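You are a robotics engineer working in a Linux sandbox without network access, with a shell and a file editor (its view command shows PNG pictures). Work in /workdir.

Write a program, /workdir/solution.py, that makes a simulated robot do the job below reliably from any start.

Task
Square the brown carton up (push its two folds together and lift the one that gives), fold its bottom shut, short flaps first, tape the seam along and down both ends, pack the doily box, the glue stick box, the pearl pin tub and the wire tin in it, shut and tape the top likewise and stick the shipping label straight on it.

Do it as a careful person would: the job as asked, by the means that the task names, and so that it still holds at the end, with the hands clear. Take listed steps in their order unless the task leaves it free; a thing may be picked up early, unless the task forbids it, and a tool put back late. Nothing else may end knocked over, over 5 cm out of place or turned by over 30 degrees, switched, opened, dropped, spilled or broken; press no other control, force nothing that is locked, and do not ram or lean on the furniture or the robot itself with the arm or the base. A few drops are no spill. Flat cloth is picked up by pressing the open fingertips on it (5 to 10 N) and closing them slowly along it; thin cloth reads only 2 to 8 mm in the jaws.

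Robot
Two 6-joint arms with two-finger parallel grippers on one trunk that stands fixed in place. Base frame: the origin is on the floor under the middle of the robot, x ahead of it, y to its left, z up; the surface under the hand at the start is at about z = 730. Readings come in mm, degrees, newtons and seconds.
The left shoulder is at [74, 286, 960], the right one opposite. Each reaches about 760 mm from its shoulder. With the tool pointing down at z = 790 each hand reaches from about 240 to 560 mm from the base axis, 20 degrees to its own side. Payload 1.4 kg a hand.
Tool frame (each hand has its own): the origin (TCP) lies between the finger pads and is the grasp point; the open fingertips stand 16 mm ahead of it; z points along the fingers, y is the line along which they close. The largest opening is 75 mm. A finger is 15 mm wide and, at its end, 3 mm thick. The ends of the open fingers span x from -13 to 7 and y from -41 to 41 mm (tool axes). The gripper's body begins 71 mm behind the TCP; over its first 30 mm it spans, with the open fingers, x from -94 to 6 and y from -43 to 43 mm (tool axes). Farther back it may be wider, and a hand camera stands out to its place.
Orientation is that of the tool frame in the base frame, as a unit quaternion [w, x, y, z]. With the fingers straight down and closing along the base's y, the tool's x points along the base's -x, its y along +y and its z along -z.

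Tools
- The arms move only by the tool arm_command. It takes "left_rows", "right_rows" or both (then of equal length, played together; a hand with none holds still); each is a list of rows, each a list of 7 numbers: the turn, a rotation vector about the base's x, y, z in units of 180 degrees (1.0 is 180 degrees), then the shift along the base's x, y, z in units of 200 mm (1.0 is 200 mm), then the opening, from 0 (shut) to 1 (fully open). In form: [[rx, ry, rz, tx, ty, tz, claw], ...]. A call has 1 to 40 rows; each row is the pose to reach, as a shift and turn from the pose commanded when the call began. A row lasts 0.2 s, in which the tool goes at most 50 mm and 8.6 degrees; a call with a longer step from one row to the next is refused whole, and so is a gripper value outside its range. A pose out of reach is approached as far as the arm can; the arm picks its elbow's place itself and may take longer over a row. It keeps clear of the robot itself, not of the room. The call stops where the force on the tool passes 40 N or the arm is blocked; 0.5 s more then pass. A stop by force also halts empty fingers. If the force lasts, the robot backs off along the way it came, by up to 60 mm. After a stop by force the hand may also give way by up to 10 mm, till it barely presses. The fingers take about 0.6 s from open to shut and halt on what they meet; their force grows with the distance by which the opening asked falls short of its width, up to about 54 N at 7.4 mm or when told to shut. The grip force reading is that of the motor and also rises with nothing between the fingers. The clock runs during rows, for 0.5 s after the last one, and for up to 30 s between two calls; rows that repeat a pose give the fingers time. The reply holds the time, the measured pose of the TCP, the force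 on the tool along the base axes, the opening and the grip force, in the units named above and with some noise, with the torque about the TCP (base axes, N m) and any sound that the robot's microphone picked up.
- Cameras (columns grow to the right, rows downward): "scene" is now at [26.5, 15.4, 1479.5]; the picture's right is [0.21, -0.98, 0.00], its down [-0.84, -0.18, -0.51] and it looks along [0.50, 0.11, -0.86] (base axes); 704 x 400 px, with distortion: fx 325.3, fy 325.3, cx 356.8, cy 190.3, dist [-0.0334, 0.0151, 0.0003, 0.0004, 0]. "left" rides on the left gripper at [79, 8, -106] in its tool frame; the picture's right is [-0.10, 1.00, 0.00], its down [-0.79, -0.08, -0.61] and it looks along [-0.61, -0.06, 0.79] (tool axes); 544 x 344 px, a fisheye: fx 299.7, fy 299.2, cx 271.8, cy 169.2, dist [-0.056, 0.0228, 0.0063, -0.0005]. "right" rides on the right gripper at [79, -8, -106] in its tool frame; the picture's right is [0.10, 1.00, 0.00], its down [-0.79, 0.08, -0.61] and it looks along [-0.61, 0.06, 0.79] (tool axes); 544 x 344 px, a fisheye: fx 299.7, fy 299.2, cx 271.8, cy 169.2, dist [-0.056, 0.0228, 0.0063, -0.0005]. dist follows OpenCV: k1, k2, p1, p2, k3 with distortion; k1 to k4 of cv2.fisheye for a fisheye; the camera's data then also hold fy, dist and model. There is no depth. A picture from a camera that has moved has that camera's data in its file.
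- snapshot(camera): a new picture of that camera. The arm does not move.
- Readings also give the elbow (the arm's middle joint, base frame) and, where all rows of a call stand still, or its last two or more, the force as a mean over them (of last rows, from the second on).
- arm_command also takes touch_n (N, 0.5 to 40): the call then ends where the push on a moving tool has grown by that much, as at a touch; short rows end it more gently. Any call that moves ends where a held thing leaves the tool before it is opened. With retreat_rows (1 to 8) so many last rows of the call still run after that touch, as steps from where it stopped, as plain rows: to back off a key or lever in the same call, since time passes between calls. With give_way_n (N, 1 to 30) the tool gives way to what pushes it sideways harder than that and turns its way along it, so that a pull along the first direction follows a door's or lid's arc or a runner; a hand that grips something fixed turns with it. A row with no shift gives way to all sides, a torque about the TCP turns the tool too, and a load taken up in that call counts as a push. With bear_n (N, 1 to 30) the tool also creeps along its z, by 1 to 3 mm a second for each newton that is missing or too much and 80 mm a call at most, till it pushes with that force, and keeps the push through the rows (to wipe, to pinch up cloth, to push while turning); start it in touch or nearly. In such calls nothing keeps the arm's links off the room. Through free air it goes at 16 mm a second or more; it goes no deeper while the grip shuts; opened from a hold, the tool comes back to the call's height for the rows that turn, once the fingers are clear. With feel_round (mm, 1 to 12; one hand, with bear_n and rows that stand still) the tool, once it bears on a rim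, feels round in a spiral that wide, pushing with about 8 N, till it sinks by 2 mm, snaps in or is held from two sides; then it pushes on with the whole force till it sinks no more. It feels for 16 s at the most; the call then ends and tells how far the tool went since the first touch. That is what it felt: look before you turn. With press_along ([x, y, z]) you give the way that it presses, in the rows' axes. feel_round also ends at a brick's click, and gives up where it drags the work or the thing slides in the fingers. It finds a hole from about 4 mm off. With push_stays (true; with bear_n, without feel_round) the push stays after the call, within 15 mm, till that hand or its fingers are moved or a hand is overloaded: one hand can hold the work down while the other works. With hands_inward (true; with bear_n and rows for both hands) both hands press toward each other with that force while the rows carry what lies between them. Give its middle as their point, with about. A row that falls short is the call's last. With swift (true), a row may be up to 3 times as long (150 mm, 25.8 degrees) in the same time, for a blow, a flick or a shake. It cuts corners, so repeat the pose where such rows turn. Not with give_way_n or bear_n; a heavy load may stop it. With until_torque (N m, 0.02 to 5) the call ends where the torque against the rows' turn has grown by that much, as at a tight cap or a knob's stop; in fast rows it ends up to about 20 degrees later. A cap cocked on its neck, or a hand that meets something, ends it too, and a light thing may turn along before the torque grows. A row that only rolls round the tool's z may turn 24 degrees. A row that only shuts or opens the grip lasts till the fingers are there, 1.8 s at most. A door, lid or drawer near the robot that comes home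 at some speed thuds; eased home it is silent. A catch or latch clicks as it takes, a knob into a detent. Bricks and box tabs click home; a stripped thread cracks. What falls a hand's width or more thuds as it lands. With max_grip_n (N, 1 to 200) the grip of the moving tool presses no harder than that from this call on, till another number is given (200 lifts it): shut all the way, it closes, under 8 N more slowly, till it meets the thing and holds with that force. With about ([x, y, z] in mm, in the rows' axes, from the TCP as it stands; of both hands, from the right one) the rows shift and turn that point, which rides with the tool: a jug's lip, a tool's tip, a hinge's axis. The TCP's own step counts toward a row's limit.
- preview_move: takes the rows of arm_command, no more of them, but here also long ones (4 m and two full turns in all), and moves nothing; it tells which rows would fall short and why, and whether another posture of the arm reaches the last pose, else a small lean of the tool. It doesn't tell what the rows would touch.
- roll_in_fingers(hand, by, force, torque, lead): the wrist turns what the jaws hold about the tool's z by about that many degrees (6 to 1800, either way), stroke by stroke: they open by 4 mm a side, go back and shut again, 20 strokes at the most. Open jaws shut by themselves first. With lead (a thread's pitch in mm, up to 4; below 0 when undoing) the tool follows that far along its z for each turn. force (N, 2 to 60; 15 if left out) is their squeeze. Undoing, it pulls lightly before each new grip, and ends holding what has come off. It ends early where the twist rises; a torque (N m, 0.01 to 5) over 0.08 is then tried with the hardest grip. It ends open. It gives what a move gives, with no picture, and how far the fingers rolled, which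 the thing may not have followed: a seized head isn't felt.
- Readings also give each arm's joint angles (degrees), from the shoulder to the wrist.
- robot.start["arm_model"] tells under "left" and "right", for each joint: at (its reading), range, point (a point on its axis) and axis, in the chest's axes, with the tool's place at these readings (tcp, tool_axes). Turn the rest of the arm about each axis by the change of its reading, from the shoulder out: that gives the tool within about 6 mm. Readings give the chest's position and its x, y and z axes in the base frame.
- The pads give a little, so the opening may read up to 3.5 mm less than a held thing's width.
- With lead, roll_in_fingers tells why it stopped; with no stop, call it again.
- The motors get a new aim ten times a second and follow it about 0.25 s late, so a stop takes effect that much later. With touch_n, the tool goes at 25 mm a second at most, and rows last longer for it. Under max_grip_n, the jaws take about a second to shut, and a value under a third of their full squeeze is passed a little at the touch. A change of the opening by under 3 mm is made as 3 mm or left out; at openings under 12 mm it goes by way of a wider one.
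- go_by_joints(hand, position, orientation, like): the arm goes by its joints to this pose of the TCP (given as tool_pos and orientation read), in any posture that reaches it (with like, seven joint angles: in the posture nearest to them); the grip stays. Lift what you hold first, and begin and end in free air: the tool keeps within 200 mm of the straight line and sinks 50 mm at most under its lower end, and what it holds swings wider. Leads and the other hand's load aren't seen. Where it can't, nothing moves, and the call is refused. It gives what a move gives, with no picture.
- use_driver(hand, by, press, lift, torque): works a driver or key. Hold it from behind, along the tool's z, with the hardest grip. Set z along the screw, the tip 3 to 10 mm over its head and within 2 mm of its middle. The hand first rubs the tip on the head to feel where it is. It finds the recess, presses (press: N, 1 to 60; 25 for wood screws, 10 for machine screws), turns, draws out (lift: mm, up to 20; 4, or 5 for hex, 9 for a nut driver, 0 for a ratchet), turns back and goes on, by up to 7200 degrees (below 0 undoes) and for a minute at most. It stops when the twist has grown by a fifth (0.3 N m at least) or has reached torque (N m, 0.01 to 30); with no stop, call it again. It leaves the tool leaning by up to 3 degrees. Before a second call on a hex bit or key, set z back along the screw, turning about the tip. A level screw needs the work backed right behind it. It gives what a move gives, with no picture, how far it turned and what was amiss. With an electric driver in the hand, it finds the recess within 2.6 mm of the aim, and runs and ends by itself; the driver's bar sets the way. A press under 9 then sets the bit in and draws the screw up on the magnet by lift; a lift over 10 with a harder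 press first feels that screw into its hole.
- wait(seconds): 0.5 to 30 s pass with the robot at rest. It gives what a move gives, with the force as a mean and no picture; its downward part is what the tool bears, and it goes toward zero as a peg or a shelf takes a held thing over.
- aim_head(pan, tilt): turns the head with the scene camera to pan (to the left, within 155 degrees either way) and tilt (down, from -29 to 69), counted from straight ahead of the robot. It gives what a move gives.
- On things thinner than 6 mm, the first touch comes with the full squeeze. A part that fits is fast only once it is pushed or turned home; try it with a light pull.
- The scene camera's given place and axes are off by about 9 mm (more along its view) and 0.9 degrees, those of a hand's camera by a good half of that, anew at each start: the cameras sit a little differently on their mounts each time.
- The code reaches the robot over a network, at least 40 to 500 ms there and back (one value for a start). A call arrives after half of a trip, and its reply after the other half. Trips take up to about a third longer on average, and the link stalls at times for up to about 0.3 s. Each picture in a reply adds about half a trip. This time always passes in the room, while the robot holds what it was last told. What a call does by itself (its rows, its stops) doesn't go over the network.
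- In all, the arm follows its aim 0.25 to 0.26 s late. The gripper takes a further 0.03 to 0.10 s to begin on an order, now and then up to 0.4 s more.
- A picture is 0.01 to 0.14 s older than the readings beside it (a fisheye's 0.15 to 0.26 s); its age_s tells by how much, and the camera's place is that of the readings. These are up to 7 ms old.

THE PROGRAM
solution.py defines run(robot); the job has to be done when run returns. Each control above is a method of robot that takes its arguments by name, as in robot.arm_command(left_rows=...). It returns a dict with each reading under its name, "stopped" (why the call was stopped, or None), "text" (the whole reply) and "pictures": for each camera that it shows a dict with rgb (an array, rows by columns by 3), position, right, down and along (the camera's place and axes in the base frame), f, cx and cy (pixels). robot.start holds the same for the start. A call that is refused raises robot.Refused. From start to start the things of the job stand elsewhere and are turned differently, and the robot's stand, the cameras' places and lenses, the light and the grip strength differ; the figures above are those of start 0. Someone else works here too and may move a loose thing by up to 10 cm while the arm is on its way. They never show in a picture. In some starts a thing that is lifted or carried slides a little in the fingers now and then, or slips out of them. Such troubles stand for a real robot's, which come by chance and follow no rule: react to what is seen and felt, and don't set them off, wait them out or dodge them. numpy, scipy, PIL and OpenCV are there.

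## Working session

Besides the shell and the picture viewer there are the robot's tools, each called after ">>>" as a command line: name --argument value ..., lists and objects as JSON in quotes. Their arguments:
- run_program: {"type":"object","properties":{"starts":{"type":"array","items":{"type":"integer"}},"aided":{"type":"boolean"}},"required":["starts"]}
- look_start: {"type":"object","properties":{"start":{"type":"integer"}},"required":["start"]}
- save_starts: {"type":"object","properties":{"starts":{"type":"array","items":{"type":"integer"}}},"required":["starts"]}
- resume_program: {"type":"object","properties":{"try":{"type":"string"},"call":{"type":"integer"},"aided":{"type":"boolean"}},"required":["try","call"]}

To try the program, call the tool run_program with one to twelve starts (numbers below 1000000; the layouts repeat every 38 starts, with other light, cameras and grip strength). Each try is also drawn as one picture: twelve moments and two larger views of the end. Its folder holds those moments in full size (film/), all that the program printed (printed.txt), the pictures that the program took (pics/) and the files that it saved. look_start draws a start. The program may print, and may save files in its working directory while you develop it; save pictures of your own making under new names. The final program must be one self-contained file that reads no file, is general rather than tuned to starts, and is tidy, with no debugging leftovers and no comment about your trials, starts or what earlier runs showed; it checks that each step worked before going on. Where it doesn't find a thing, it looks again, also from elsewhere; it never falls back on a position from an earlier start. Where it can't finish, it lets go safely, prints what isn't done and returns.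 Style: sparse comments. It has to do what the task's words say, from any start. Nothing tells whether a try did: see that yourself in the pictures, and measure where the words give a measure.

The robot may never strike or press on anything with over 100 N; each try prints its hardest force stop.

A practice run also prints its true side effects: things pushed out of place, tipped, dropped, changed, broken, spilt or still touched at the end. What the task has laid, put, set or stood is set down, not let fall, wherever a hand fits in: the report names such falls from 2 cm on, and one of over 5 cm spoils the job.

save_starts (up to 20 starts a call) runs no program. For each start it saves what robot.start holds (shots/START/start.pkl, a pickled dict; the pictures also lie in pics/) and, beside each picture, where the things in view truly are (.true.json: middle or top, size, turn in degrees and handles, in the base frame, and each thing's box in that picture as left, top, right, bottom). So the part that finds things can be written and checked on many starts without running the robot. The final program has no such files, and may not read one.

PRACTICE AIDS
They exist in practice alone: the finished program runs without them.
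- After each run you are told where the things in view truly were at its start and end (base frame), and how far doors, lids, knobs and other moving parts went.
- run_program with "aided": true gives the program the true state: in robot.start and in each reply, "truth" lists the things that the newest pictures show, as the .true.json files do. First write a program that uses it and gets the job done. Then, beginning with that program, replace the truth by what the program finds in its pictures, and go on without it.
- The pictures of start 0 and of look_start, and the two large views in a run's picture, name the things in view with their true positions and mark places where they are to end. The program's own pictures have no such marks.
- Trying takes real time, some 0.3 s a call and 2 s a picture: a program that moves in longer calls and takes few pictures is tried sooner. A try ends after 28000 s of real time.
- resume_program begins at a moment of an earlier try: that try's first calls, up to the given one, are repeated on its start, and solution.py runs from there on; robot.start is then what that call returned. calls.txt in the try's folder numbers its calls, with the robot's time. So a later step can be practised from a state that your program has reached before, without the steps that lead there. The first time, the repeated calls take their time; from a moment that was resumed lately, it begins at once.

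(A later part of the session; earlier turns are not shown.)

```bash
cd /workdir; cp full.py solution.py; cat solution.py; wc -l dev/*.py; cat dev/core.py
```

```text
import sys; sys.path.insert(0,'/workdir/dev')
from dbg import *
def run(robot): debug_run(robot,brief=True)
   477 dev/core.py
   250 dev/dbg.py
   199 dev/eyes.py
    16 dev/hm.py
   355 dev/job.py
   298 dev/main.py
     9 dev/mask.py
    23 dev/montage.py
    24 dev/overlay.py
   259 dev/pack.py
    76 dev/room.py
    13 dev/see.py
   211 dev/shapes.py
    15 dev/t_kin.py
     6 dev/t_views.py
   219 dev/tape.py
    31 dev/truecam.py
   138 dev/vision.py
    18 dev/walls.py
  2637 total
import math
import re
from contextlib import suppress
from functools import partial
from itertools import product
import numpy as np
import cv2
from scipy.spatial.transform import Rotation as Rot

TABLE = 730.0
X, Y, Z = np.eye(3)
HANDS = ('left', 'right')
STIFFNESS = np.array([270.0, 310, 270, 15.5, 12.2, 9.3])  # N m per radian
FLEX = np.array([0, 0.12, 0.05, 0.5, 0.75, 1.0])  # degrees per N m that the motors don't read
LEAST_BEND = 12.0  # of the elbow
WORKPLACE = np.array([380.0, -50, TABLE])


TRACE = []  # dev


def trace(*a):  # dev
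    TRACE and TRACE[0](*a)  # dev


class Upset(Exception):
    """A step went otherwise than planned and may be tried again."""


class Short(Upset):
    """An arm didn't reach a pose."""


class Stuck(Exception):
    """The job can't go on."""


def vec(*a):
    return np.array(a, float)


def unit(v):
    return np.asarray(v, float) / np.linalg.norm(v)


def cross(a, b):
    return vec(a[1] * b[2] - a[2] * b[1], a[2] * b[0] - a[0] * b[2], a[0] * b[1] - a[1] * b[0])


def turn(axis, deg):
    return spin(unit(axis) * deg)


def rotvec(R):
    return Rot.from_matrix(R).as_rotvec()


def angle(R):
    return math.degrees(np.linalg.norm(rotvec(R)))


def spin(degrees):
    return cv2.Rodrigues(np.radians(degrees))[0]


def heading(deg):
    return vec(math.cos(math.radians(deg)), math.sin(math.radians(deg)), 0)


def bearing(v):
    return math.degrees(math.atan2(v[1], v[0]))


def wrap(deg, period=360.0):
    return (deg + period / 2) % period - period / 2


def frame(z, y):
    """Tool axes with the fingers along z, closing as nearly as possible along y."""
    z = unit(z)
    y = unit(y - z * np.dot(y, z))
    return np.column_stack([cross(y, z), y, z])


def down(yaw=0.0, pitch=0.0, roll=0.0):
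    """Fingers down, swung forward by pitch and to the left by roll, the whole turned by yaw."""
    return turn(Z, yaw) @ turn(Y, -pitch) @ turn(X, roll) @ np.diag([-1.0, 1.0, -1.0])


HOME = {'left': (vec(280, 410, 1000), down(0, 15)), 'right': (vec(270, -440, 1000), down(0, 15))}


class Kinematics:
    """Closed-form joint angles of one arm, with the lengths taken from the robot's arm model."""

    def __init__(self, model, chest):
        pt = np.array(model['point']) + chest
        ax = np.array(model['axis'])
        tool = np.array(model['tool_axes'])
        self.sign = np.sign(ax[0][2])
        self.base = vec(pt[0][0], pt[0][1], pt[1][2])
        self.lead = np.linalg.norm((pt[1] - self.base)[:2])
        self.upper = np.linalg.norm(pt[3] - pt[1])
        self.fore = np.linalg.norm(pt[4] - pt[3])
        wrist = pt[6] + ax[6] * np.dot(pt[5] - pt[6], ax[6])
        self.link = np.linalg.norm(wrist - pt[4])
        self.wrist = tool @ (wrist - np.array(model['tcp']) - chest)
        used = [0, 1, 3, 4, 5, 6]
        self.range = np.array(model['range'])[used]
        self.zero = np.zeros(6)
        self.zero = np.array(model['at'])[used] - self.solve(np.array(model['tcp']) + chest, tool.T)[0]
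        self.stretched = self.zero[2] + LEAST_BEND
        self.range[2, 0] = self.stretched - 5
        self.error = np.zeros(12)  # joint offsets, then shift and turn of the arm's base
        self.load = 0.0, np.zeros(3)  # weight in the hand, and its place in the tool's frame

    def solve(self, p, R):
        """Joint angles and the places of shoulder, elbow, wrist pitch and wrist yaw; None if out of reach."""
        w = p + R @ self.wrist
        e = unit((w - self.base) * [1, 1, 0])
        n = cross(Z, e)
        z = R[:, 2]
        d = unit(z - n * np.dot(z, n))
        j4 = w - self.link * d
        s = self.base + self.lead * e
        r, h = np.dot(j4 - s, e), j4[2] - s[2]
        span = math.hypot(r, h)
        if not abs(self.upper - self.fore) + 1 < span < self.upper + self.fore:
            return None, None
        up = math.atan2(h, r) + math.acos((self.upper ** 2 + span ** 2 - self.fore ** 2) / (2 * self.upper * span))
        elbow = s + self.upper * (math.cos(up) * e + math.sin(up) * Z)
        fore = math.atan2(j4[2] - elbow[2], np.dot(j4 - elbow, e))
        dip = math.atan2(d[2], np.dot(d, e))
        a5 = cross(d, n)
        q = np.degrees([self.sign * math.atan2(e[1], e[0]), -up, up - fore, fore - dip,
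                        -self.sign * math.asin(np.dot(z, n)),
                        -self.sign * math.atan2(np.dot(a5, R[:, 1]), np.dot(a5, R[:, 0]))])
        return wrap(q + self.zero), np.array([s, elbow, j4, w])

    def forward(self, q):
        """Tool pose at these joint angles, with each joint's axis and a point on it."""
        q = q - self.zero
        e = heading(self.sign * q[0])
        n = cross(Z, e)
        s = self.base + self.lead * e
        elbow = s + self.upper * turn(n, q[1]) @ e
        j4 = elbow + self.fore * turn(n, q[1] + q[2]) @ e
        d = turn(n, q[1] + q[2] + q[3]) @ e
        w = j4 + self.link * d
        a5 = cross(d, n)
        z = turn(a5, -self.sign * q[4]) @ d
        x = turn(z, self.sign * q[5]) @ a5
        R = np.column_stack([x, cross(z, x), z])
        axes = np.array([self.sign * Z, n, n, n, -self.sign * a5, self.sign * z])
        return w - R @ self.wrist, R, axes, np.array([self.base, s, elbow, j4, w, w])

    def levers(self, q, at):
        """Motion of a point on the tool for each joint's turn (mm per radian)."""
        _, _, axes, points = self.forward(q)
        return np.cross(axes, at - points)

    def torque(self, q, weight, at):
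        p, R = self.forward(q)[:2]
        return self.levers(q, p + R @ at) @ Z * -weight / 1000

    def droop(self, q):
        return FLEX * (self.torque(q, 8.0, vec(-25, 0, -95)) + self.torque(q, *self.load))

    def true(self, p, R, error=None):
        """Where the tool is when the motors read this pose."""
        error = self.error if error is None else error
        q = self.solve(p, R)[0]
        if q is not None:
            p, R = self.forward(q + self.droop(q) + error[:6])[:2]
        T = spin(error[9:])
        return WORKPLACE + T @ (p - WORKPLACE) + error[6:9], T @ R

    def read(self, p, R):
        """What the motors have to be told for the tool to come to this pose."""
        T = spin(self.error[9:]).T
        p, R = WORKPLACE + T @ (p - WORKPLACE - self.error[6:9]), T @ R
        q = self.solve(p, R)[0]
        if q is None:
            return p, R
        q = q - self.error[:6]
        return self.forward(q - self.droop(q) - np.degrees(self.torque(q, *self.load) / STIFFNESS))[:2]

    def within(self, p, R):
        """The place, drawn back if it lies a little beyond the stretched arm."""
        out = unit((p - self.base) * [1, 1, 0])
        for back in range(20):
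            q = self.solve(*self.read(p - out * back, R))[0]
            if q is not None and q[2] > self.stretched:
                return p - out * back
        return p

    def command(self, p, R):
        """What to tell the motors for a pose; the tool is turned as far as the wrist's stops need it."""
        p, R = self.read(self.within(p, R), R)
        for _ in range(8):
            q = self.solve(p, R)[0]
            if q is None:
                raise Short('out of reach')
            allowed = np.r_[q[:3], np.clip(q[3:], self.range[3:, 0] + 1.5, self.range[3:, 1] - 1.5)]
            if np.abs(allowed - q).max() < 0.5:
                break
            R = self.forward(allowed)[1]
        return p, R

    def between(self, a, b, t):
        """A pose on the way from a to b; a wide turn takes the way of the joints, which keeps it off their stops."""
        p, R = blend(a, b, t)
        if angle(b[1] @ a[1].T) > 90:
            first, last = self.solve(*a[:2])[0], self.solve(*b[:2])[0]
            if first is not None and last is not None:
                R = self.forward(first + (last - first) * t)[1]
        return p, R

    def pressing(self, p, R, force, at=None):
        """The pose to command so that the soft joints push with this force while the tool is at (p, R)."""
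        q = self.solve(p, R)[0]
        if q is None:
            return p, R
        torque = self.levers(q, p if at is None else at) @ force / 1000
        return self.forward(q + np.degrees(torque / STIFFNESS) + FLEX * torque)[:2]

    def margin(self, p, R):
        """Degrees left to the nearest joint stop (negative: not reachable)."""
        q = self.solve(*self.read(p, R))[0]
        if q is None:
            return -99.0
        return float(np.minimum(q - self.range[:, 0], self.range[:, 1] - q).min())


class Camera:
    """A picture with its lens and its pose (columns of R: right, down, along)."""

    def __init__(self, pic, name=None):
        self.name = name
        self.rgb = np.asarray(pic['rgb'])
        self.p = np.array(pic['position'], float)
        self.R = Rot.from_matrix(np.column_stack([pic['right'], pic['down'], pic['along']])).as_matrix()
        self.given = self.p, self.R
        self.K = np.array([[pic['f'], 0, pic['cx']], [0, pic.get('fy', pic['f']), pic['cy']], [0, 0, 1.0]])
        self.dist = np.array(pic.get('dist', np.zeros(5)), float)
        self.fisheye = pic.get('model') == 'fisheye'

    def project(self, pts):
        pts = np.asarray(pts, float)
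        c = (pts.reshape(-1, 3) - self.p) @ self.R
        k = self.dist
        if self.fisheye:
            r = np.hypot(c[:, 0], c[:, 1]) + 1e-9
            t = np.minimum(np.arctan2(r, c[:, 2]), 1.5)
            xy = c[:, :2] * (t * np.polyval([k[3], k[2], k[1], k[0], 1], t * t) / r)[:, None]
        else:
            x, y = (c[:, :2] / np.maximum(c[:, 2:], 1.0)).T
            s = x * x + y * y
            g = 1 + k[0] * s + k[1] * s * s + k[4] * s ** 3
            xy = np.column_stack([x * g + 2 * k[2] * x * y + k[3] * (s + 2 * x * x),
                                  y * g + k[2] * (s + 2 * y * y) + 2 * k[3] * x * y])
        return (xy * self.K.diagonal()[:2] + self.K[:2, 2]).reshape(pts.shape[:-1] + (2,))

    def rays(self, px):
        px = np.asarray(px, float)
        if self.fisheye:
            xy = (px.reshape(-1, 2) - self.K[:2, 2]) / self.K.diagonal()[:2]
            r = np.linalg.norm(xy, axis=1) + 1e-9
            t = r.copy()
            for _ in range(12):
                t = r / np.polyval([*self.dist[3::-1], 1], t * t)
            d = np.column_stack([xy * (np.sin(t) / r)[:, None], np.cos(t)])
        else:
            xy = cv2.undistortPoints(px.reshape(-1, 1, 2), self.K, self.dist).reshape(-1, 2)
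            d = np.column_stack([xy, np.ones(len(xy))])
            d /= np.linalg.norm(d, axis=1)[:, None]
        return (d @ self.R.T).reshape(px.shape[:-1] + (3,))

    def on_plane(self, px, z):
        d = self.rays(px)
        return self.p + d * ((z - self.p[2]) / d[..., 2])[..., None]


def blend(a, b, t):
    return a[0] + (b[0] - a[0]) * t, Rot.from_rotvec(rotvec(b[1] @ a[1].T) * t).as_matrix() @ a[1]


def nearest(path, p, R):
    """The pose on a path that is closest to the given one."""
    poses = [blend(a, b, t) for a, b in zip(path, path[1:]) for t in np.linspace(0, 1, 21)]
    return min(poses, key=lambda q: np.sum((q[0] - p) ** 2) + angle(q[1] @ R.T) ** 2)


class Rig:
    """Both arms, driven by absolute poses (p, R) with the opening in mm."""

    def __init__(self, robot):
        self.robot = robot
        self.state = robot.start
        chest = np.array(robot.start['chest position'])
        self.kin = {h: Kinematics(robot.start['arm_model'][h], chest) for h in HANDS}
        self.order = {h: self.reading(h) for h in HANDS}
        self.aim = {h: self.pose(h) for h in HANDS}
        self.jaws = {h: 75.0 if self.opening(h) > 70 else self.opening(h) for h in HANDS}
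        self.lens_error = {name: np.zeros(6) for name in ('scene', *HANDS)}
        self.heard = ''
        self.mount = {}
        for h in HANDS:
            cam, (p, R) = Camera(robot.start['pictures'][h], h), self.reading(h)
            self.mount[h] = R.T @ (cam.p - p), R.T @ cam.R

    def reading(self, h):
        w, x, y, z = self.state[h + '_orientation']
        return np.array(self.state[h + '_tool_pos']), Rot.from_quat([x, y, z, w]).as_matrix()

    def pose(self, h):
        return self.kin[h].true(*self.reading(h))

    def opening(self, h):
        return self.state[h + '_opening']

    def force(self, h):
        return np.array(self.state.get(h + '_mean force', self.state[h + '_ft_force']))

    def snap(self, name):
        if name in HANDS:
            self.wait(0.5)
        cam = Camera(self.robot.snapshot(camera=name)['pictures'][name], name)
        cam.p, cam.R = self.viewpoint(cam, self.lens_error[name])
        return cam

    def viewpoint(self, cam, lens_error, arm_error=None):
        """Where a picture was truly taken from."""
        p, R = cam.given
        if cam.name in HANDS:
            at, turned = self.mount[cam.name]
            p, R = self.kin[cam.name].true(p - R @ turned.T @ at, R @ turned.T, arm_error)
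            p, R = p + R @ at, R @ turned
        return p + R @ lens_error[:3], R @ spin(lens_error[3:])

    def wait(self, seconds):
        self.state = self.robot.wait(seconds=seconds)

    def play(self, tracks, carrying=False, **options):
        """tracks: hand -> one (p, R, opening) a row. Returns whether it ended at a touch that was asked for."""
        count = len(next(iter(tracks.values())))
        first = stops = 0
        while first < count:
            rows, orders = {}, {}
            for h, track in tracks.items():
                p0, R0 = last = self.order[h]
                orders[h] = []
                for p, R, jaws in track[first:first + 40]:
                    goal = self.kin[h].command(p, R)
                    size = max(np.linalg.norm(goal[0] - last[0]) / 49.5, angle(goal[1] @ last[1].T) / 8.5)
                    last = blend(last, goal, 1 / size) if size > 1 else goal
                    orders[h].append((*last, jaws))
                rows[h + '_rows'] = [[*map(float, rotvec(R @ R0.T) / math.pi), *map(float, (p - p0) / 200),
                                      float(np.clip(jaws / 75, 0, 1))] for p, R, jaws in orders[h]]
            lead = {h: self.order[h][0] - self.reading(h)[0] for h in tracks}
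            self.state = self.robot.arm_command(**rows, **options)
            self.heard += str(self.state.get('heard', ''))
            short = [text for key, text in self.state.items() if 'out of reach' in key]
            why = self.state['stopped'] or ' '.join(short)
            touched = 'as much as was asked' in why
            row = re.search(r'row (\d+)', why)
            played = min(int(row[1]), 40) if row else 40
            for h, track in tracks.items():
                done = [(*self.aim[h], self.jaws[h])] + track[first:first + played]
                told = [self.order[h]] + orders[h][:played]
                self.aim[h], self.jaws[h], self.order[h] = done[-1][:2], done[-1][2], told[-1][:2]
                if self.state['stopped']:
                    self.aim[h], self.order[h] = nearest(done[-4:], *self.pose(h)), nearest(told[-4:], *self.reading(h))
                    aside = self.reading(h)[0] - self.order[h][0]
                    gave_way = np.clip(aside - np.clip(aside, -7, 7), -10, 10)
                    self.aim[h], self.order[h] = ((p + gave_way, R) for p, R in (self.aim[h], self.order[h]))
                elif short:
                    self.aim[h], self.order[h] = (nearest(way[-2:], p + lead[h], R)
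                                                  for way, (p, R) in ((done, self.pose(h)), (told, self.reading(h))))
            for h in HANDS:
                if 'now the measured one' in why and (h in tracks or h + ' hand' in why):
                    self.aim[h], self.order[h] = self.pose(h), self.reading(h)
            if touched:
                return True
            miss = re.search(r'short by ([\d.]+) mm', why)
            if not why:
                first += 40
            elif stops < 6 and (float(miss[1]) < 10 if miss else 'held thing left' in why and not carrying):
                rest = {h: track[min(first + played, count) - (not miss):] for h, track in tracks.items()}
                if not all(rest.values()):
                    break
                onward = self.rows_to({h: track[:1] for h, track in rest.items()}, 20.0, 6.0)
                tracks = {h: onward[h] + rest[h][1:] for h in rest}
                first, count, stops = 0, len(next(iter(tracks.values()))), stops + 1
            else:
                raise (Short if short else Upset)(why)
        return False

    def rows_to(self, paths, step, spin):
        tracks = {h: [] for h in paths}
        last = {h: (*self.aim[h], self.jaws[h]) for h in paths}
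        for points in zip(*paths.values()):
            goal = {h: (np.array(w[0], float), w[1], w[2] if len(w) > 2 else last[h][2]) for h, w in zip(paths, points)}
            n = 1
            for h in paths:
                halfway = self.kin[h].between(last[h], goal[h], 0.5)[1]
                turned = angle(halfway @ last[h][1].T) + angle(goal[h][1] @ halfway.T)
                n = max(n, math.ceil(max(np.linalg.norm(goal[h][0] - last[h][0]) / step, turned / spin) - 1e-6))
            for h in paths:
                tracks[h] += [(*self.kin[h].between(last[h], goal[h], k / n), last[h][2] + (goal[h][2] - last[h][2]) * k / n)
                              for k in range(1, n + 1)]
            last = goal
        return tracks

    def follow(self, paths, step=30.0, spin=7.0, **options):
        """paths: hand -> waypoints (p, R[, opening]); the hands pass their waypoints together."""
        return self.play(self.rows_to(paths, step, spin), **options)

    def move(self, h, p=None, R=None, jaws=None, **options):
        goal = (self.aim[h][0] if p is None else p, self.aim[h][1] if R is None else R,
                self.jaws[h] if jaws is None else jaws)
        return self.follow({h: [goal]}, **options)

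    def feel(self, h, path, force, near, step=5.0):
        """Follows a path till the tool touches. Friction can feign a touch, so one not near the end has to repeat itself."""
        for _ in range(4):
            was = self.pose(h)[0]
            touched = self.follow({h: path}, step=step, touch_n=force)
            at = self.pose(h)[0]
            if not touched or at[2] - path[-1][0][2] < near or np.linalg.norm(at - was) < 2.5:
                break
            path = path[-1:]
        return touched

    def eased(self, h, p, R, margin=14):
        """The pose, with the fingers swung away from the shoulder as far as the joints need it."""
        kin = self.kin[h]
        out = unit((p - kin.base) * [1, 1, 0])
        for back in range(0, 200, 15):
            at = p - out * back
            best = max((turn(cross(out, Z), deg) @ R for deg in range(0, 46, 5)), key=lambda R: min(kin.margin(at, R), margin))
            if kin.margin(at, best) > 2:
                return at, best
        return p, R

    def rise(self, h, height, aside=(0, 0, 0), **options):
        """Straight up at first, then eased."""
        p, R = self.aim[h]
        return self.follow({h: [(p + Z * min(height, 30), R), self.eased(h, p + Z * height + aside, R)]}, **options)

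    def home(self, *hands):
        """Brings the hands out of the way, and pins their commanded poses there, which stops have left uncertain."""
        away = [h for h in hands or HANDS if np.linalg.norm(self.aim[h][0] - HOME[h][0]) > 5]
        if away:
            self.follow({h: [self.eased(h, p + Z * max(0, 1000 - p[2]), R), HOME[h]] for h in away for p, R in [self.aim[h]]},
                        step=45, spin=8)
        for h in away:
            p, R = self.order[h]
            with suppress(self.robot.Refused):
                self.state = self.robot.go_by_joints(hand=h, position=p.tolist(), like=self.state[h + '_joint angles'],
                                                     orientation=np.roll(Rot.from_matrix(R).as_quat(), 1).tolist())

    def shift(self, h, by, **options):
        return self.move(h, self.aim[h][0] + by, **options)

    def lag(self, h):
        """What to add to a goal so that the joints' friction leaves the tool on it."""
        return np.clip(self.aim[h][0] - self.pose(h)[0], -10, 10) * 0.7

    def settle(self, h, p, **options):
        """Makes up for what the joints' friction has left of the way to p."""
        miss = np.clip(p - self.pose(h)[0], -9, 9)
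        if np.abs(miss).max() > 2:
            self.shift(h, miss * 0.9, **options)

    def grip(self, h, jaws, force=200):
        return self.play({h: [(*self.aim[h], jaws)] * 2}, max_grip_n=force)
```

```bash
cd /workdir; cat dev/room.py dev/job.py
```

```text
from core import *

LENGTH, WIDTH, HEIGHT, FLAP, BOARD = 200.0, 140.0, 91.0, 70.5, 3.5
SHORT_HEIGHT, FLOOR = 84.0, 7.0
TALL, LOW = 161.5, 92.75  # the upper long hinges, with the lower flaps open and shut
DOILIES, GLUE, TUB, TIN = 'doily box', 'glue stick box', 'pearl pin tub', 'wire tin'
GUN, UPTURNED_GUN, LABEL, POSTER = 'tape gun', 'upturned tape gun', 'shipping label', 'poster'
FLAT, CARTON, FOOT = 'flat carton', 'carton', "carton's foot"
SIZE = {DOILIES: (105, 54, 32), GLUE: (108, 40, 22), TUB: (52, 52, 35), TIN: (51, 51, 26)}
ROUND = (TUB, TIN)
FALLEN = {GUN: (UPTURNED_GUN,)}  # the other ways in which a thing may lie

# Upright prisms in each thing's own frame: middle x and y, turn, length, width, corner radius, height.
SHAPE = {name: [(0, 0, 0, l, w, w / 2 * (name in ROUND), h)] for name, (l, w, h) in SIZE.items()}
SHAPE[GUN] = [(-89, -17, 0, 128, 24, 0, 48), (36.5, 10, 0, 105, 105, 52, 58), (110, -33, -30, 96, 40, 10, 56)]
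SHAPE[UPTURNED_GUN] = np.array(SHAPE[GUN]) * (1, -1, -1, 1, 1, 1, 1)
SHAPE[LABEL] = [(0, 26, 0, 120, 118, 0, 75), (0, 0, 0, 76, 114, 0, 76)]
SHAPE[FLAT] = [(70, 0, 0, 347, 232, 0, 10)]
SHAPE[FOOT] = [(0, 0, 0, 207, 147, 0, 90)]
SHAPE[CARTON] = [(0, 0, 0, 227, 167, 0, 172)]  # with room for its flaps to lean
SHAPE[POSTER] = [(25 + 40 * k, 0, 0, 50, 420, 0, 70 + 70 * k) for k in range(4)]


def axes(yaw):
    return heading(yaw), heading(yaw + 90)


def tilted(a, b, deg):
    return a * math.cos(math.radians(deg)) + b * math.sin(math.radians(deg))


def prisms(name, c, yaw):
    out = np.array(SHAPE[name], float)
    out[:, :2] = c[:2] + out[:, :2] @ turn(Z, yaw)[:2, :2].T
    out[:, 2] += yaw
    return out


def gaps(points, blocks):
    """Distance of each point from the nearest prism."""
    x, y = (points[..., None, :2] - blocks[:, :2]).T
    cos, sin = (f(np.radians(blocks[:, 2])) for f in (np.cos, np.sin))
    a = np.abs(x.T * cos + y.T * sin) - blocks[:, 3] / 2 + blocks[:, 5]
    b = np.abs(y.T * cos - x.T * sin) - blocks[:, 4] / 2 + blocks[:, 5]
    aside = np.hypot(np.maximum(a, 0), np.maximum(b, 0)) + np.minimum(np.maximum(a, b), 0) - blocks[:, 5]
    return np.maximum(aside, points[..., 2:] - TABLE - blocks[:, 6]).min(-1)


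def footprint(blocks, spacing=20):
    """Points on the table that cover the prisms."""
    out = []
    for x, y, yaw, length, width, radius, _ in blocks:
        a, b = np.meshgrid(*(np.linspace(-s / 2, s / 2, int(s / spacing) + 2) for s in (length, width)))
        u, v = axes(yaw)
        pts = vec(x, y, TABLE) + a.reshape(-1, 1) * u + b.reshape(-1, 1) * v
        out.append(pts[gaps(pts, np.array([[x, y, yaw, length, width, radius, 1]])) < 4])
    return np.vstack(out)


def hand_balls(jaws):
    """The hand as spheres (x, y, z, radius) in the tool's frame; the fingertips come first."""
    finger = ((5.5, 14.5, 1.5), (-6.5, 14.5, 1.5), (3, 0, 4), (-20, 0, 4), (0, -22, 7), (-38, -22, 7),
              (-4, -48, 11), (-45, -48, 11), (-84, -52, 11))
    balls = [(x, s * (jaws / 2 + r), z, r) for x, z, r in finger for s in (-1, 1)]
    balls += [(x, y, -71, 11) for x in (-84, -44, -4) for y in (-33, 0, 33)]
    balls += [(79, 0, -119, 17), (40, 0, -117, 8)] + [(-44, 0, z, 34) for z in (-120, -165, -210)]
    return np.array(balls, float)


def clearance(p, R, jaws, blocks):
    """Room between the hand and the prisms, the robot's own stand and (but for the fingertips) the table."""
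    balls = hand_balls(jaws)
    at = p + balls[:, :3] @ R.T
    room = np.minimum(gaps(at, blocks), np.maximum(at[:, 0] - 172, at[:, 2] - 872))
    room[8:] = np.minimum(room[8:], at[8:, 2] - TABLE)
    return float((room - balls[:, 3]).min())
from eyes import *

SIDE = {'left': -1, 'right': 1}
SQUARING = vec(380, -20, TABLE), -88.0
# Where the carton stands for its bottom, halfway through its turn, for packing and for its top.
BENCH, HALFWAY, PACKING, FINISH = (vec(x, y, TABLE) for x, y in ((405, -56), (436, -30), (355, 0), (436, -52)))
YAW = -45.0
DRAG_JAWS = 24


def fold_poses(c, yaw, gap):
    """Fingertips at the flat carton's two folds."""
    u = heading(yaw)
    return {'left': (c - u * (LENGTH / 2 + 11 + gap), down(yaw + 90, 0, -35)),
            'right': (c + u * (LENGTH / 2 + WIDTH + 11 + gap), down(yaw + 90, 0, 30))}


def clamp_poses(middle, yaw, swing, gap):
    """Fingertips on the end walls: the hands' poses and the tips' places."""
    u = heading(yaw)
    T = turn(u, swing)
    R = {'left': T @ turn(u, -50) @ down(yaw + 90, 0, -30), 'right': T @ down(yaw, -8)}
    tip = {h: middle + u * SIDE[h] * (LENGTH / 2 + BOARD + gap) for h in HANDS}
    return {h: (tip[h] - R[h] @ corner, R[h], tip[h]) for h, corner in (('left', vec(0, -3, 16)), ('right', vec(7, 0, 16)))}


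def under(poses, height):
    """Prisms under those parts of the hands that come lower than this."""
    balls = hand_balls(10)
    return np.array([(x, y, 0, 2 * r, 2 * r, r, 99) for p, R, *_ in poses
                     for (x, y, z), r in zip(p + balls[:, :3] @ R.T, balls[:, 3]) if z - r < TABLE + height + 8]).reshape(-1, 7)


def squaring_zone(c, yaw, height):
    return np.vstack([prisms(FLAT, c, yaw), under([(p + Z * 16, R) for p, R in fold_poses(c, yaw, 24).values()], height)])


def turning_zone():
    v = heading(YAW + 90)
    return np.vstack([prisms(FOOT, c, YAW) for c in (BENCH, HALFWAY + v * 5, HALFWAY - v * 40, PACKING, FINISH)])


class Hands:
    def __init__(self, rig, eyes):
        self.rig, self.eyes, self.home = rig, eyes, rig.home

    def press(self, h, p, R, force, at=None):
        return self.rig.kin[h].pressing(p, R, force, at)

    def touch_down(self, h, depth=45):
        """Lowers a hand until it touches; returns the TCP's place there."""
        p, R = self.rig.aim[h]
        self.rig.feel(h, [(p - Z * depth, R)], 6, 30, 4)
        return self.rig.pose(h)[0]

    def bear(self, h, force):
        """Raises or lowers a hand that rests on something till it presses about so hard; returns by how much."""
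        total = 0.0
        for _ in range(6):
            self.rig.wait(0.5)
            step = float(np.clip((self.rig.force(h)[2] - force) / 3.5, -3, 4))
            if abs(step) < 0.8:
                break
            self.rig.shift(h, Z * step)
            total += step
        return total

    def arrive(self, goals, above=55):
        self.rig.follow({h: [(*self.rig.eased(h, p + Z * above, R), jaws), (p + Z * 25, R), (p, R)]
                         for h, (p, R, jaws) in goals.items()})


class Dragger(Hands):
    def fits(self, h, poses, jaws, blocks):
        """How well a hand can take these poses among these prisms; not at all if below 0."""
        margin = min(self.rig.kin[h].margin(*pose) for pose in poses) - 4
        if margin < 0:
            return margin
        room = min(clearance(*pose, jaws, blocks) for pose in poses) - 3
        return room if room < 0 else min(margin, 14) + 2 * min(room, 12)

    def drag_plan(self, name, top, good, blocks):
        """The shortest way to draw a thing, with fingertips on this point of it, to a place for which good(c, yaw) holds."""
        eyes = self.eyes
        c, yaw = eyes.places[name]
        body = footprint(prisms(eyes.lies[name], c, yaw), 30)
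        tight = min(gaps(body, blocks).min(), 10) - 3
        inside = room_in(eyes.extent)

        def fit(h, R, way):
            return self.fits(h, [(top + by - R[:, 2] * 16, R) for by in way], DRAG_JAWS, blocks)

        postures = [(abs(pitch) + 2 * abs(roll) + abs(way) / 4 + np.linalg.norm(top - self.rig.kin[h].base) / 10, h,
                     down(bearing(top - self.rig.kin[h].base) + way, pitch, roll))
                    for h, way, pitch, roll in product(HANDS, range(-90, 91, 30), (-20, 0, 20, 35, 50, 60), (-25, 0, 25))]
        postures = [(h, R) for _, h, R in sorted(postures, key=lambda k: k[0]) if fit(h, R, (0 * Z, Z * 30)) >= 0]
        for far, way in product(range(60, 341, 40), range(0, 360, 20)):
            path = np.outer(np.linspace(0, far, far // 30 + 1), heading(way))
            if (inside[cells(top + path[-1])] > 45 and gaps(body + path[:, None], blocks).min() > tight
                    and good(c + path[-1], yaw) and good(c + path[-1] * (1 - 25 / far), yaw)):
                for h, R in postures:
                    if fit(h, R, path[::-1]) >= 0:
                        return h, R, top, path[-1]
        return None

    def drag(self, name, h, R, top, by):
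        rig = self.rig
        p = top - R[:, 2] * 16
        rig.follow({h: [(*rig.eased(h, p + Z * 200, R), 75), rig.eased(h, p + Z * 80, R, 4)]}, step=40, spin=8)
        c = self.eyes.places[name][0]
        p = p + self.eyes.confirm(h, name, 0.4)[0] - c
        rig.move(h, p + Z * 28, R, DRAG_JAWS)
        rig.shift(h, rig.lag(h) * [1, 1, 0])
        p = self.touch_down(h)
        rig.move(h, *self.press(h, p, R, -Z * 10))
        p[2] += self.bear(h, 10)
        pull = unit(by) * 5
        rig.follow({h: [self.press(h, p + by * t, R, pull * share - Z * 10) for t, share in ((0, 1), (0.5, 1), (1, 1), (1, 0))]}, step=10)
        rig.move(h, rig.pose(h)[0] + Z * 10, R)
        rig.rise(h, 90)


class Folder(Hands):
    snagged = half_shut = False

    def slide_flat(self, c, yaw, goal, goal_yaw):
        rig = self.rig
        R = {h: down((yaw + goal_yaw) / 4 + 45, 0, SIDE[h] * 20) for h in HANDS}
        along = {'left': -45, 'right': 185}
        u, v = axes(yaw)
        across = {h: float(np.clip((300 - (c + u * along[h])[0]) / v[0], 10, 90)) for h in HANDS}

        def spot(h, t):
            u, v = axes(yaw + (goal_yaw - yaw) * t)
            return c + (goal - c) * t + u * along[h] + v * across[h]

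        rig.follow({h: [(*rig.eased(h, spot(h, 0) + Z * 150, R[h]), 0), (spot(h, 0) + Z * 48, R[h])] for h in HANDS}, step=40)
        self.eyes.expect(lying, c, yaw, 2, 20)
        z = {h: self.touch_down(h)[2] - TABLE for h in HANDS}
        paths = {h: [] for h in HANDS}
        for t in [0, 0, *np.linspace(0, 1, 14), 1]:
            for h in HANDS:
                way = spot(h, 1) - spot(h, 0)
                drag = 2.5 * min(1, t * 4) * way / max(15, np.linalg.norm(way))
                paths[h].append(self.press(h, spot(h, t) + Z * z[h], R[h], drag - Z * 5))
        rig.follow(paths)
        rig.follow({h: [(rig.pose(h)[0] + Z * dz, R[h]) for dz in (0, 30)] for h in HANDS})

    def square_up(self, c, yaw):
        """Pushes the folds together, and the one that rises over till the carton stays square."""
        rig = self.rig
        u = heading(yaw)
        R = {h: pose[1] for h, pose in fold_poses(c, yaw, 0).items()}
        jaws = {'left': 0, 'right': 10}

        def beside(h, gap, up):
            return fold_poses(c, yaw, gap)[h][0] + Z * up

        rig.follow({h: [(*rig.eased(h, beside(h, 24, 110), R[h]), jaws[h]), (beside(h, 24, 38), R[h])] for h in HANDS}, step=40)
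        self.eyes.expect(lying, c, yaw, 2)
        z = {h: self.touch_down(h)[2] - TABLE for h in HANDS}
        way = ((26, 3, 0, 0), (24, 3, 0, 0), (4, 3, 0, 0), (0, 1, 2, 0), (0, 0, 4, 1.5), (0, 0, 7, 2.5), (0, 0, 9, 2.5))
        rig.follow({h: [self.press(h, beside(h, gap, z[h] + up), R[h], -u * SIDE[h] * push - Z * weight)
                        for gap, up, push, weight in way] for h in HANDS}, step=6)
        a, b = (rig.pose(h)[0] for h in HANDS)
        hinge = b - WIDTH * tilted(u, Z, 2)

        def arc(plan):
            push = [f * tilted(u, Z, 0.6 * (t - 2)) for t, f in plan]
            rig.follow({'left': [self.press('left', a, R['left'], u * np.dot(f, u) - Z * 2.5) for f in push],
                        'right': [self.press('right', hinge + WIDTH * tilted(u, Z, t), R['right'], -f)
                                  for (t, _), f in zip(plan, push)]})

        arc([(2, 13), (3, 16), (5, 17), (8, 17), (12, 17), (16, 16), (20, 15), (25, 14), (30, 12), (35, 11), (40, 10)])
        if np.dot(rig.pose('right')[0] - rig.pose('left')[0] - (b - a), u) > -15:
            raise Upset("the carton's fold didn't rise")
        arc([(t, np.interp(t, (40, 60, 90), (10, 7, 5))) for t in range(45, 91, 5)])
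        hinge += u * np.dot(rig.pose('left')[0] - a, u) + Z * self.bear('right', 6)
        a = rig.pose('left')[0]
        rig.follow({'left': [(a - u * back + Z * up, R['left']) for back, up in ((12, 8), (35, 80), (170, 200))]})
        rig.follow({'right': [self.press('right', hinge + WIDTH * tilted(u, Z, t), R['right'], -Z * 3) for t in range(94, 135, 4)]})
        rig.wait(1)
        rig.follow({'right': [(hinge + WIDTH * tilted(u, Z, t) + 4 * tilted(u, Z, t - 90), R['right']) for t in range(130, 79, -5)]})
        rig.shift('right', Z * 60 + u * 30)

    def stand_up(self, c, yaw, level, goal, check):
        """Lifts the lying carton by its near upper flap and stands it on its far end, with the upper hinges at this level."""
        rig = self.rig
        start = c + heading(yaw + 90) * (level - HEIGHT / 2)
        end = goal - heading(YAW + 90) * (WIDTH / 2 + BOARD)

        def hold(tilt, slack=0, lift=0, back=0):
            u, v = axes(np.interp(tilt, (30, 85), (yaw, YAW)))
            edge = start + (end - start) * np.interp(tilt, (28, 65), (0, 1)) + Z * lift
            T = turn(u, -tilt)
            p = edge + T @ (-v * (level + 41) + Z * (WIDTH + 1.5 * BOARD) - u * 15)
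            z = -T @ tilted(-v, Z, slack)
            R = frame(tilted(z, u, 24 if level == TALL else 44), np.cross(u, z))
            return p - R[:, 2] * back, R

        p, R = hold(0, 30, 0, 75)
        rig.follow({'left': [(p + Z * 60, R, 75), (p, R)]})
        check()
        rig.move('left', *hold(0, 30))
        rig.follow({'left': [(*hold(30 * k, 30 - 30 * k), 75 - 75 * k) for k in np.linspace(0, 1, 9)]}, max_grip_n=30)
        rig.grip('left', 0, 30)
        rig.follow({'left': [hold(t, 0, np.interp(t, (30, 35, 60, 90), (15, 25, 40, 50))) for t in range(30, 91, 5)]},
                   step=20, spin=5, carrying=True)
        self.touch_down('left', 70)
        rig.grip('left', 50)
        rig.shift('left', Z * 55 - heading(YAW) * 30)

    def fold(self, h, hinge, inward, posture, last, holder, long=False, twist=0.0):
        """Pushes a flap round its hinge with a fingertip; posture(tip, deg) gives the hand's pose for that."""
        rig = self.rig
        lag = 0.0
        held, was = rig.aim[holder], rig.pose(holder)[0]
        for stage in ((-15, -5, 3, 10, 16, 22, 28), (35, 45), (*range(55, last, 12), last)):
            paths = {h: [], holder: []}
            for deg in stage:
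                if long:
                    tip = inward * 49 * math.sin(math.radians(deg)) + Z * np.interp(deg, (25, 45, 60, 90), (48, 37, 27, 1))
                else:
                    tip = np.interp(deg, (0, 65, 120), (52, 51, 48)) * tilted(Z, inward, deg)
                strength = np.interp(deg, (-5, 25, 60), (0, 9, 8) if long else (0, 6, 5))
                force = strength * tilted(inward, -Z, min(deg + (0 if long else 15), 90))
                p, R, jaws = posture(hinge + tip - 2 * tilted(inward, -Z, deg), deg)
                paths[h].append((*self.press(h, p + inward * lag * np.interp(deg, (45, 90), (1, 0.3)), R, force), jaws))
                turned = turn(Z, np.interp(deg, (3, 22), (0, twist))) @ held[1]
                paths[holder].append(self.press(holder, held[0], turned, -force * [1, 1, 0], p))
            rig.follow(paths, step=12)
            lag += np.dot(p - rig.pose(h)[0] + rig.pose(holder)[0] - was, inward)
            trace('fold', h, long, deg, round(lag), rig.pose(holder)[0] - was, rig.force(h))
            if deg < last and lag > 27:
                self.snagged = True
                raise Upset("a flap doesn't give way")

    def crease_right(self, c, yaw, skew, level):
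        """Creases the right short flap against its wall, so that it stays down by itself, and takes hold of the near long one."""
        rig = self.rig
        u, v = axes(yaw)
        short = {h: c + Z * (level - BOARD) + u * SIDE[h] * (LENGTH + BOARD) / 2 for h in HANDS}
        R, across = down(yaw + 90, 25, 6), down(yaw, 15)

        def astride_end(inward, up, jaws):
            return short['right'] - u * inward + Z * up - R[:, 2] * 16 - R[:, 1] * jaws / 2, R, jaws

        first = {'right': astride_end(-28, 46, 70), 'left': (short['left'] + 45 * tilted(Z, -u, 6), down(yaw + skew, 20, -6), 70)}
        rig.follow({h: [(*rig.eased(h, p + Z * 70, turned), jaws)] for h, (p, turned, jaws) in first.items()}, step=40)
        self.eyes.expect(lambda *at: upright(*at, level, OPEN), c, yaw, skew)
        self.arrive({h: first[h] for h in HANDS if h == 'left' or not self.snagged})
        rig.grip('left', 0)
        if self.snagged:  # long flaps that lean inward bar the short one's way
            way = ((0, 125), (0, 60), (50, 60), (-50, 60), (0, 60), (0, 125))
            rig.follow({'right': [rig.eased('right', c + u * 55 + v * aside + Z * (level + up), across, 6) for aside, up in way]}, step=20)
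            self.arrive({'right': first['right']}, 70)
        self.fold('right', short['right'], -u, lambda tip, deg: (tip - R[:, 2] * 16 + u * 38, R, 70), 110, 'left', twist=90 - skew)
        rig.follow({'right': [astride_end(36, -32, 50), astride_end(26, -38, 34), astride_end(16, -38, 18)]}, step=6, max_grip_n=200)
        rig.wait(1.5)
        rig.follow({'right': [astride_end(*k) for k in ((26, -38, 36), (38, -28, 56), (44, -8, 70), (44, 25, 70), (30, 95, 70))]}, step=14)
        self.arrive({'right': (c + Z * (level + 45) - v * (WIDTH + BOARD) / 2 + u * 62, across, 70)})
        rig.grip('right', 0)
        rig.grip('left', 40)
        rig.rise('left', 55)

    def shut(self, c, yaw, skew, level):
        """Folds the four upper flaps, whose long hinges are at this level, short flaps first."""
        rig = self.rig
        u, v = axes(yaw)
        short = c + Z * (level - BOARD) - u * (LENGTH + BOARD) / 2
        if not self.half_shut:
            self.crease_right(c, yaw, skew, level)

        # The left hand straddles the far long flap: one finger folds the short flap, the other will back the carton.
        def astride_side(tip, deg):
            R = down(yaw, np.interp(deg, (30, 80), (35, 12)))
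            return tip - R[:, 2] * 16 - R[:, 0] * np.interp(deg, (30, 80), (-8, 4)) + v * 50, R, 62

        self.arrive({'left': astride_side(short - u * 25 + Z * 48, 0)})
        self.fold('left', short, u, astride_side, 92, 'right')
        rig.grip('right', 40)
        rig.rise('right', 60)

        along = float(np.clip(np.dot(rig.pose('left')[0] - c, u), -65, -30))
        near, far = (c + Z * level + v * side * (WIDTH + BOARD) / 2 + u * along for side in (-1, 1))

        def corner(tip, deg):
            R = down(yaw, 0, 45)
            return tip - R[:, 2] * 16 - R[:, 1] * 37.5, R, 75

        rig.move('right', *corner(near - v * 45 + u * 80 + Z * 115, 0))
        self.arrive({'right': corner(near - v * 32 + Z * 48, 0)}, 30)
        self.fold('right', near, v, corner, 90, 'left', long=True)
        self.half_shut = True
        rig.move('right', *self.press('right', *rig.pose('right'), -Z * 12 + v))
        far = far + v * np.clip(np.dot(rig.pose('left')[0] - far, v) + 29, 0, 25)
        trace('far', np.dot(far - c, v) - (WIDTH + BOARD) / 2)

        def closed(tip, deg):
            R = down(yaw, 40)
            return tip - R[:, 2] * 16 - R[:, 0] * 4 - v * 2, R, 0

        p, held = rig.pose('left')
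        rig.follow({'left': [(p, held), (p + Z * 25, down(yaw, 20)), (p + Z * 55, down(yaw, 35)),
                             (far + Z * 105 + v * 10, down(yaw, 45), 62),
                             closed(far + v * 38 + Z * 90, 0), closed(far + v * 34 + Z * 48, 0)]}, step=20)
        self.fold('left', far, -v, closed, 90, 'right', long=True)
        rig.wait(2)
        self.half_shut = self.snagged = False
        rig.follow({'left': [closed(far - v * back + Z * up, 0) for back, up in ((40, 25), (20, 55), (-10, 120))],
                    'right': [corner(near + v * back + Z * up, 0) for back, up in ((40, 25), (20, 55), (-10, 120))]}, step=14)

    def carry(self, way, check):
        """Clamps the end walls between both hands and leads them along a way of (middle, yaw, swing)."""
        rig = self.rig

        def clamp(at, gap=0.0, push=0.0, up=0.0):
            poses = clamp_poses(at[0] + Z * up, *at[1:], gap)
            return {h: (*self.press(h, p, R, -heading(at[1]) * SIDE[h] * push, tip), 0) for h, (p, R, tip) in poses.items()}

        def go(*poses, **options):
            rig.follow({h: [p[h] for p in poses] for h in HANDS}, **options)

        def clear(at, up):
            return {h: (*rig.eased(h, *pose[:2]), pose[2]) for h, pose in clamp(at, 26, 0, up).items()}

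        first, last = way[0], way[-1]
        go(clear(first, 170), step=40)
        check()
        go(clear(first, 70), clamp(first, 18), step=35)
        go(clamp(first, 0, 2.5), clamp(first, 0, 9), step=6)
        go(*(clamp(at, 0, 9) for at in way), step=12, spin=5)
        go(clamp(last, 0, 4), clamp(last), clamp(last, 20), step=8)
        go(clear(last, 70), clear(last, 170), step=35)

    def slide(self, c, yaw, goal, height, check):
        """Pushes the carton over the table, clamped at this height."""
        def swing(at):
            return np.interp(at[0], (300, 400), (12, 35))

        way = [(c + (goal - c) * t + Z * height, yaw + (YAW - yaw) * t) for t in np.linspace(0, 1, 9)]
        self.carry([(at, way_yaw, swing(at)) for at, way_yaw in way], check)

    def tip(self, c, yaw, check):
        """A quarter turn away from the robot: most of it in the air, the rest over the carton's lower edge."""
        # The axis lies nearer than the centre of mass, so that the weight helps.
        nearer, before = 42, 105
        after, v = WIDTH / 2 + BOARD + nearer, heading(YAW + 90)
        reach, goal = math.hypot(before, after), HALFWAY - v * 20
        start, end = c - heading(yaw + 90) * nearer, goal - v * after * 0.4
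        way = [(start + (end - start) * t + Z * np.interp(t, (0, 0.1, 0.5), (before, before + 25, reach + 8)),
                yaw + (YAW - yaw) * t, 70 - 64 * t) for t in np.linspace(0, 1, 11)]
        way += [(goal - v * after * back + Z * up, YAW, 6)
                for back, up in ((0.33, 0.94 * reach), (0.16, 0.85 * reach), (0, after + 4), (0, after - 5))]
        self.carry(way, check)
```

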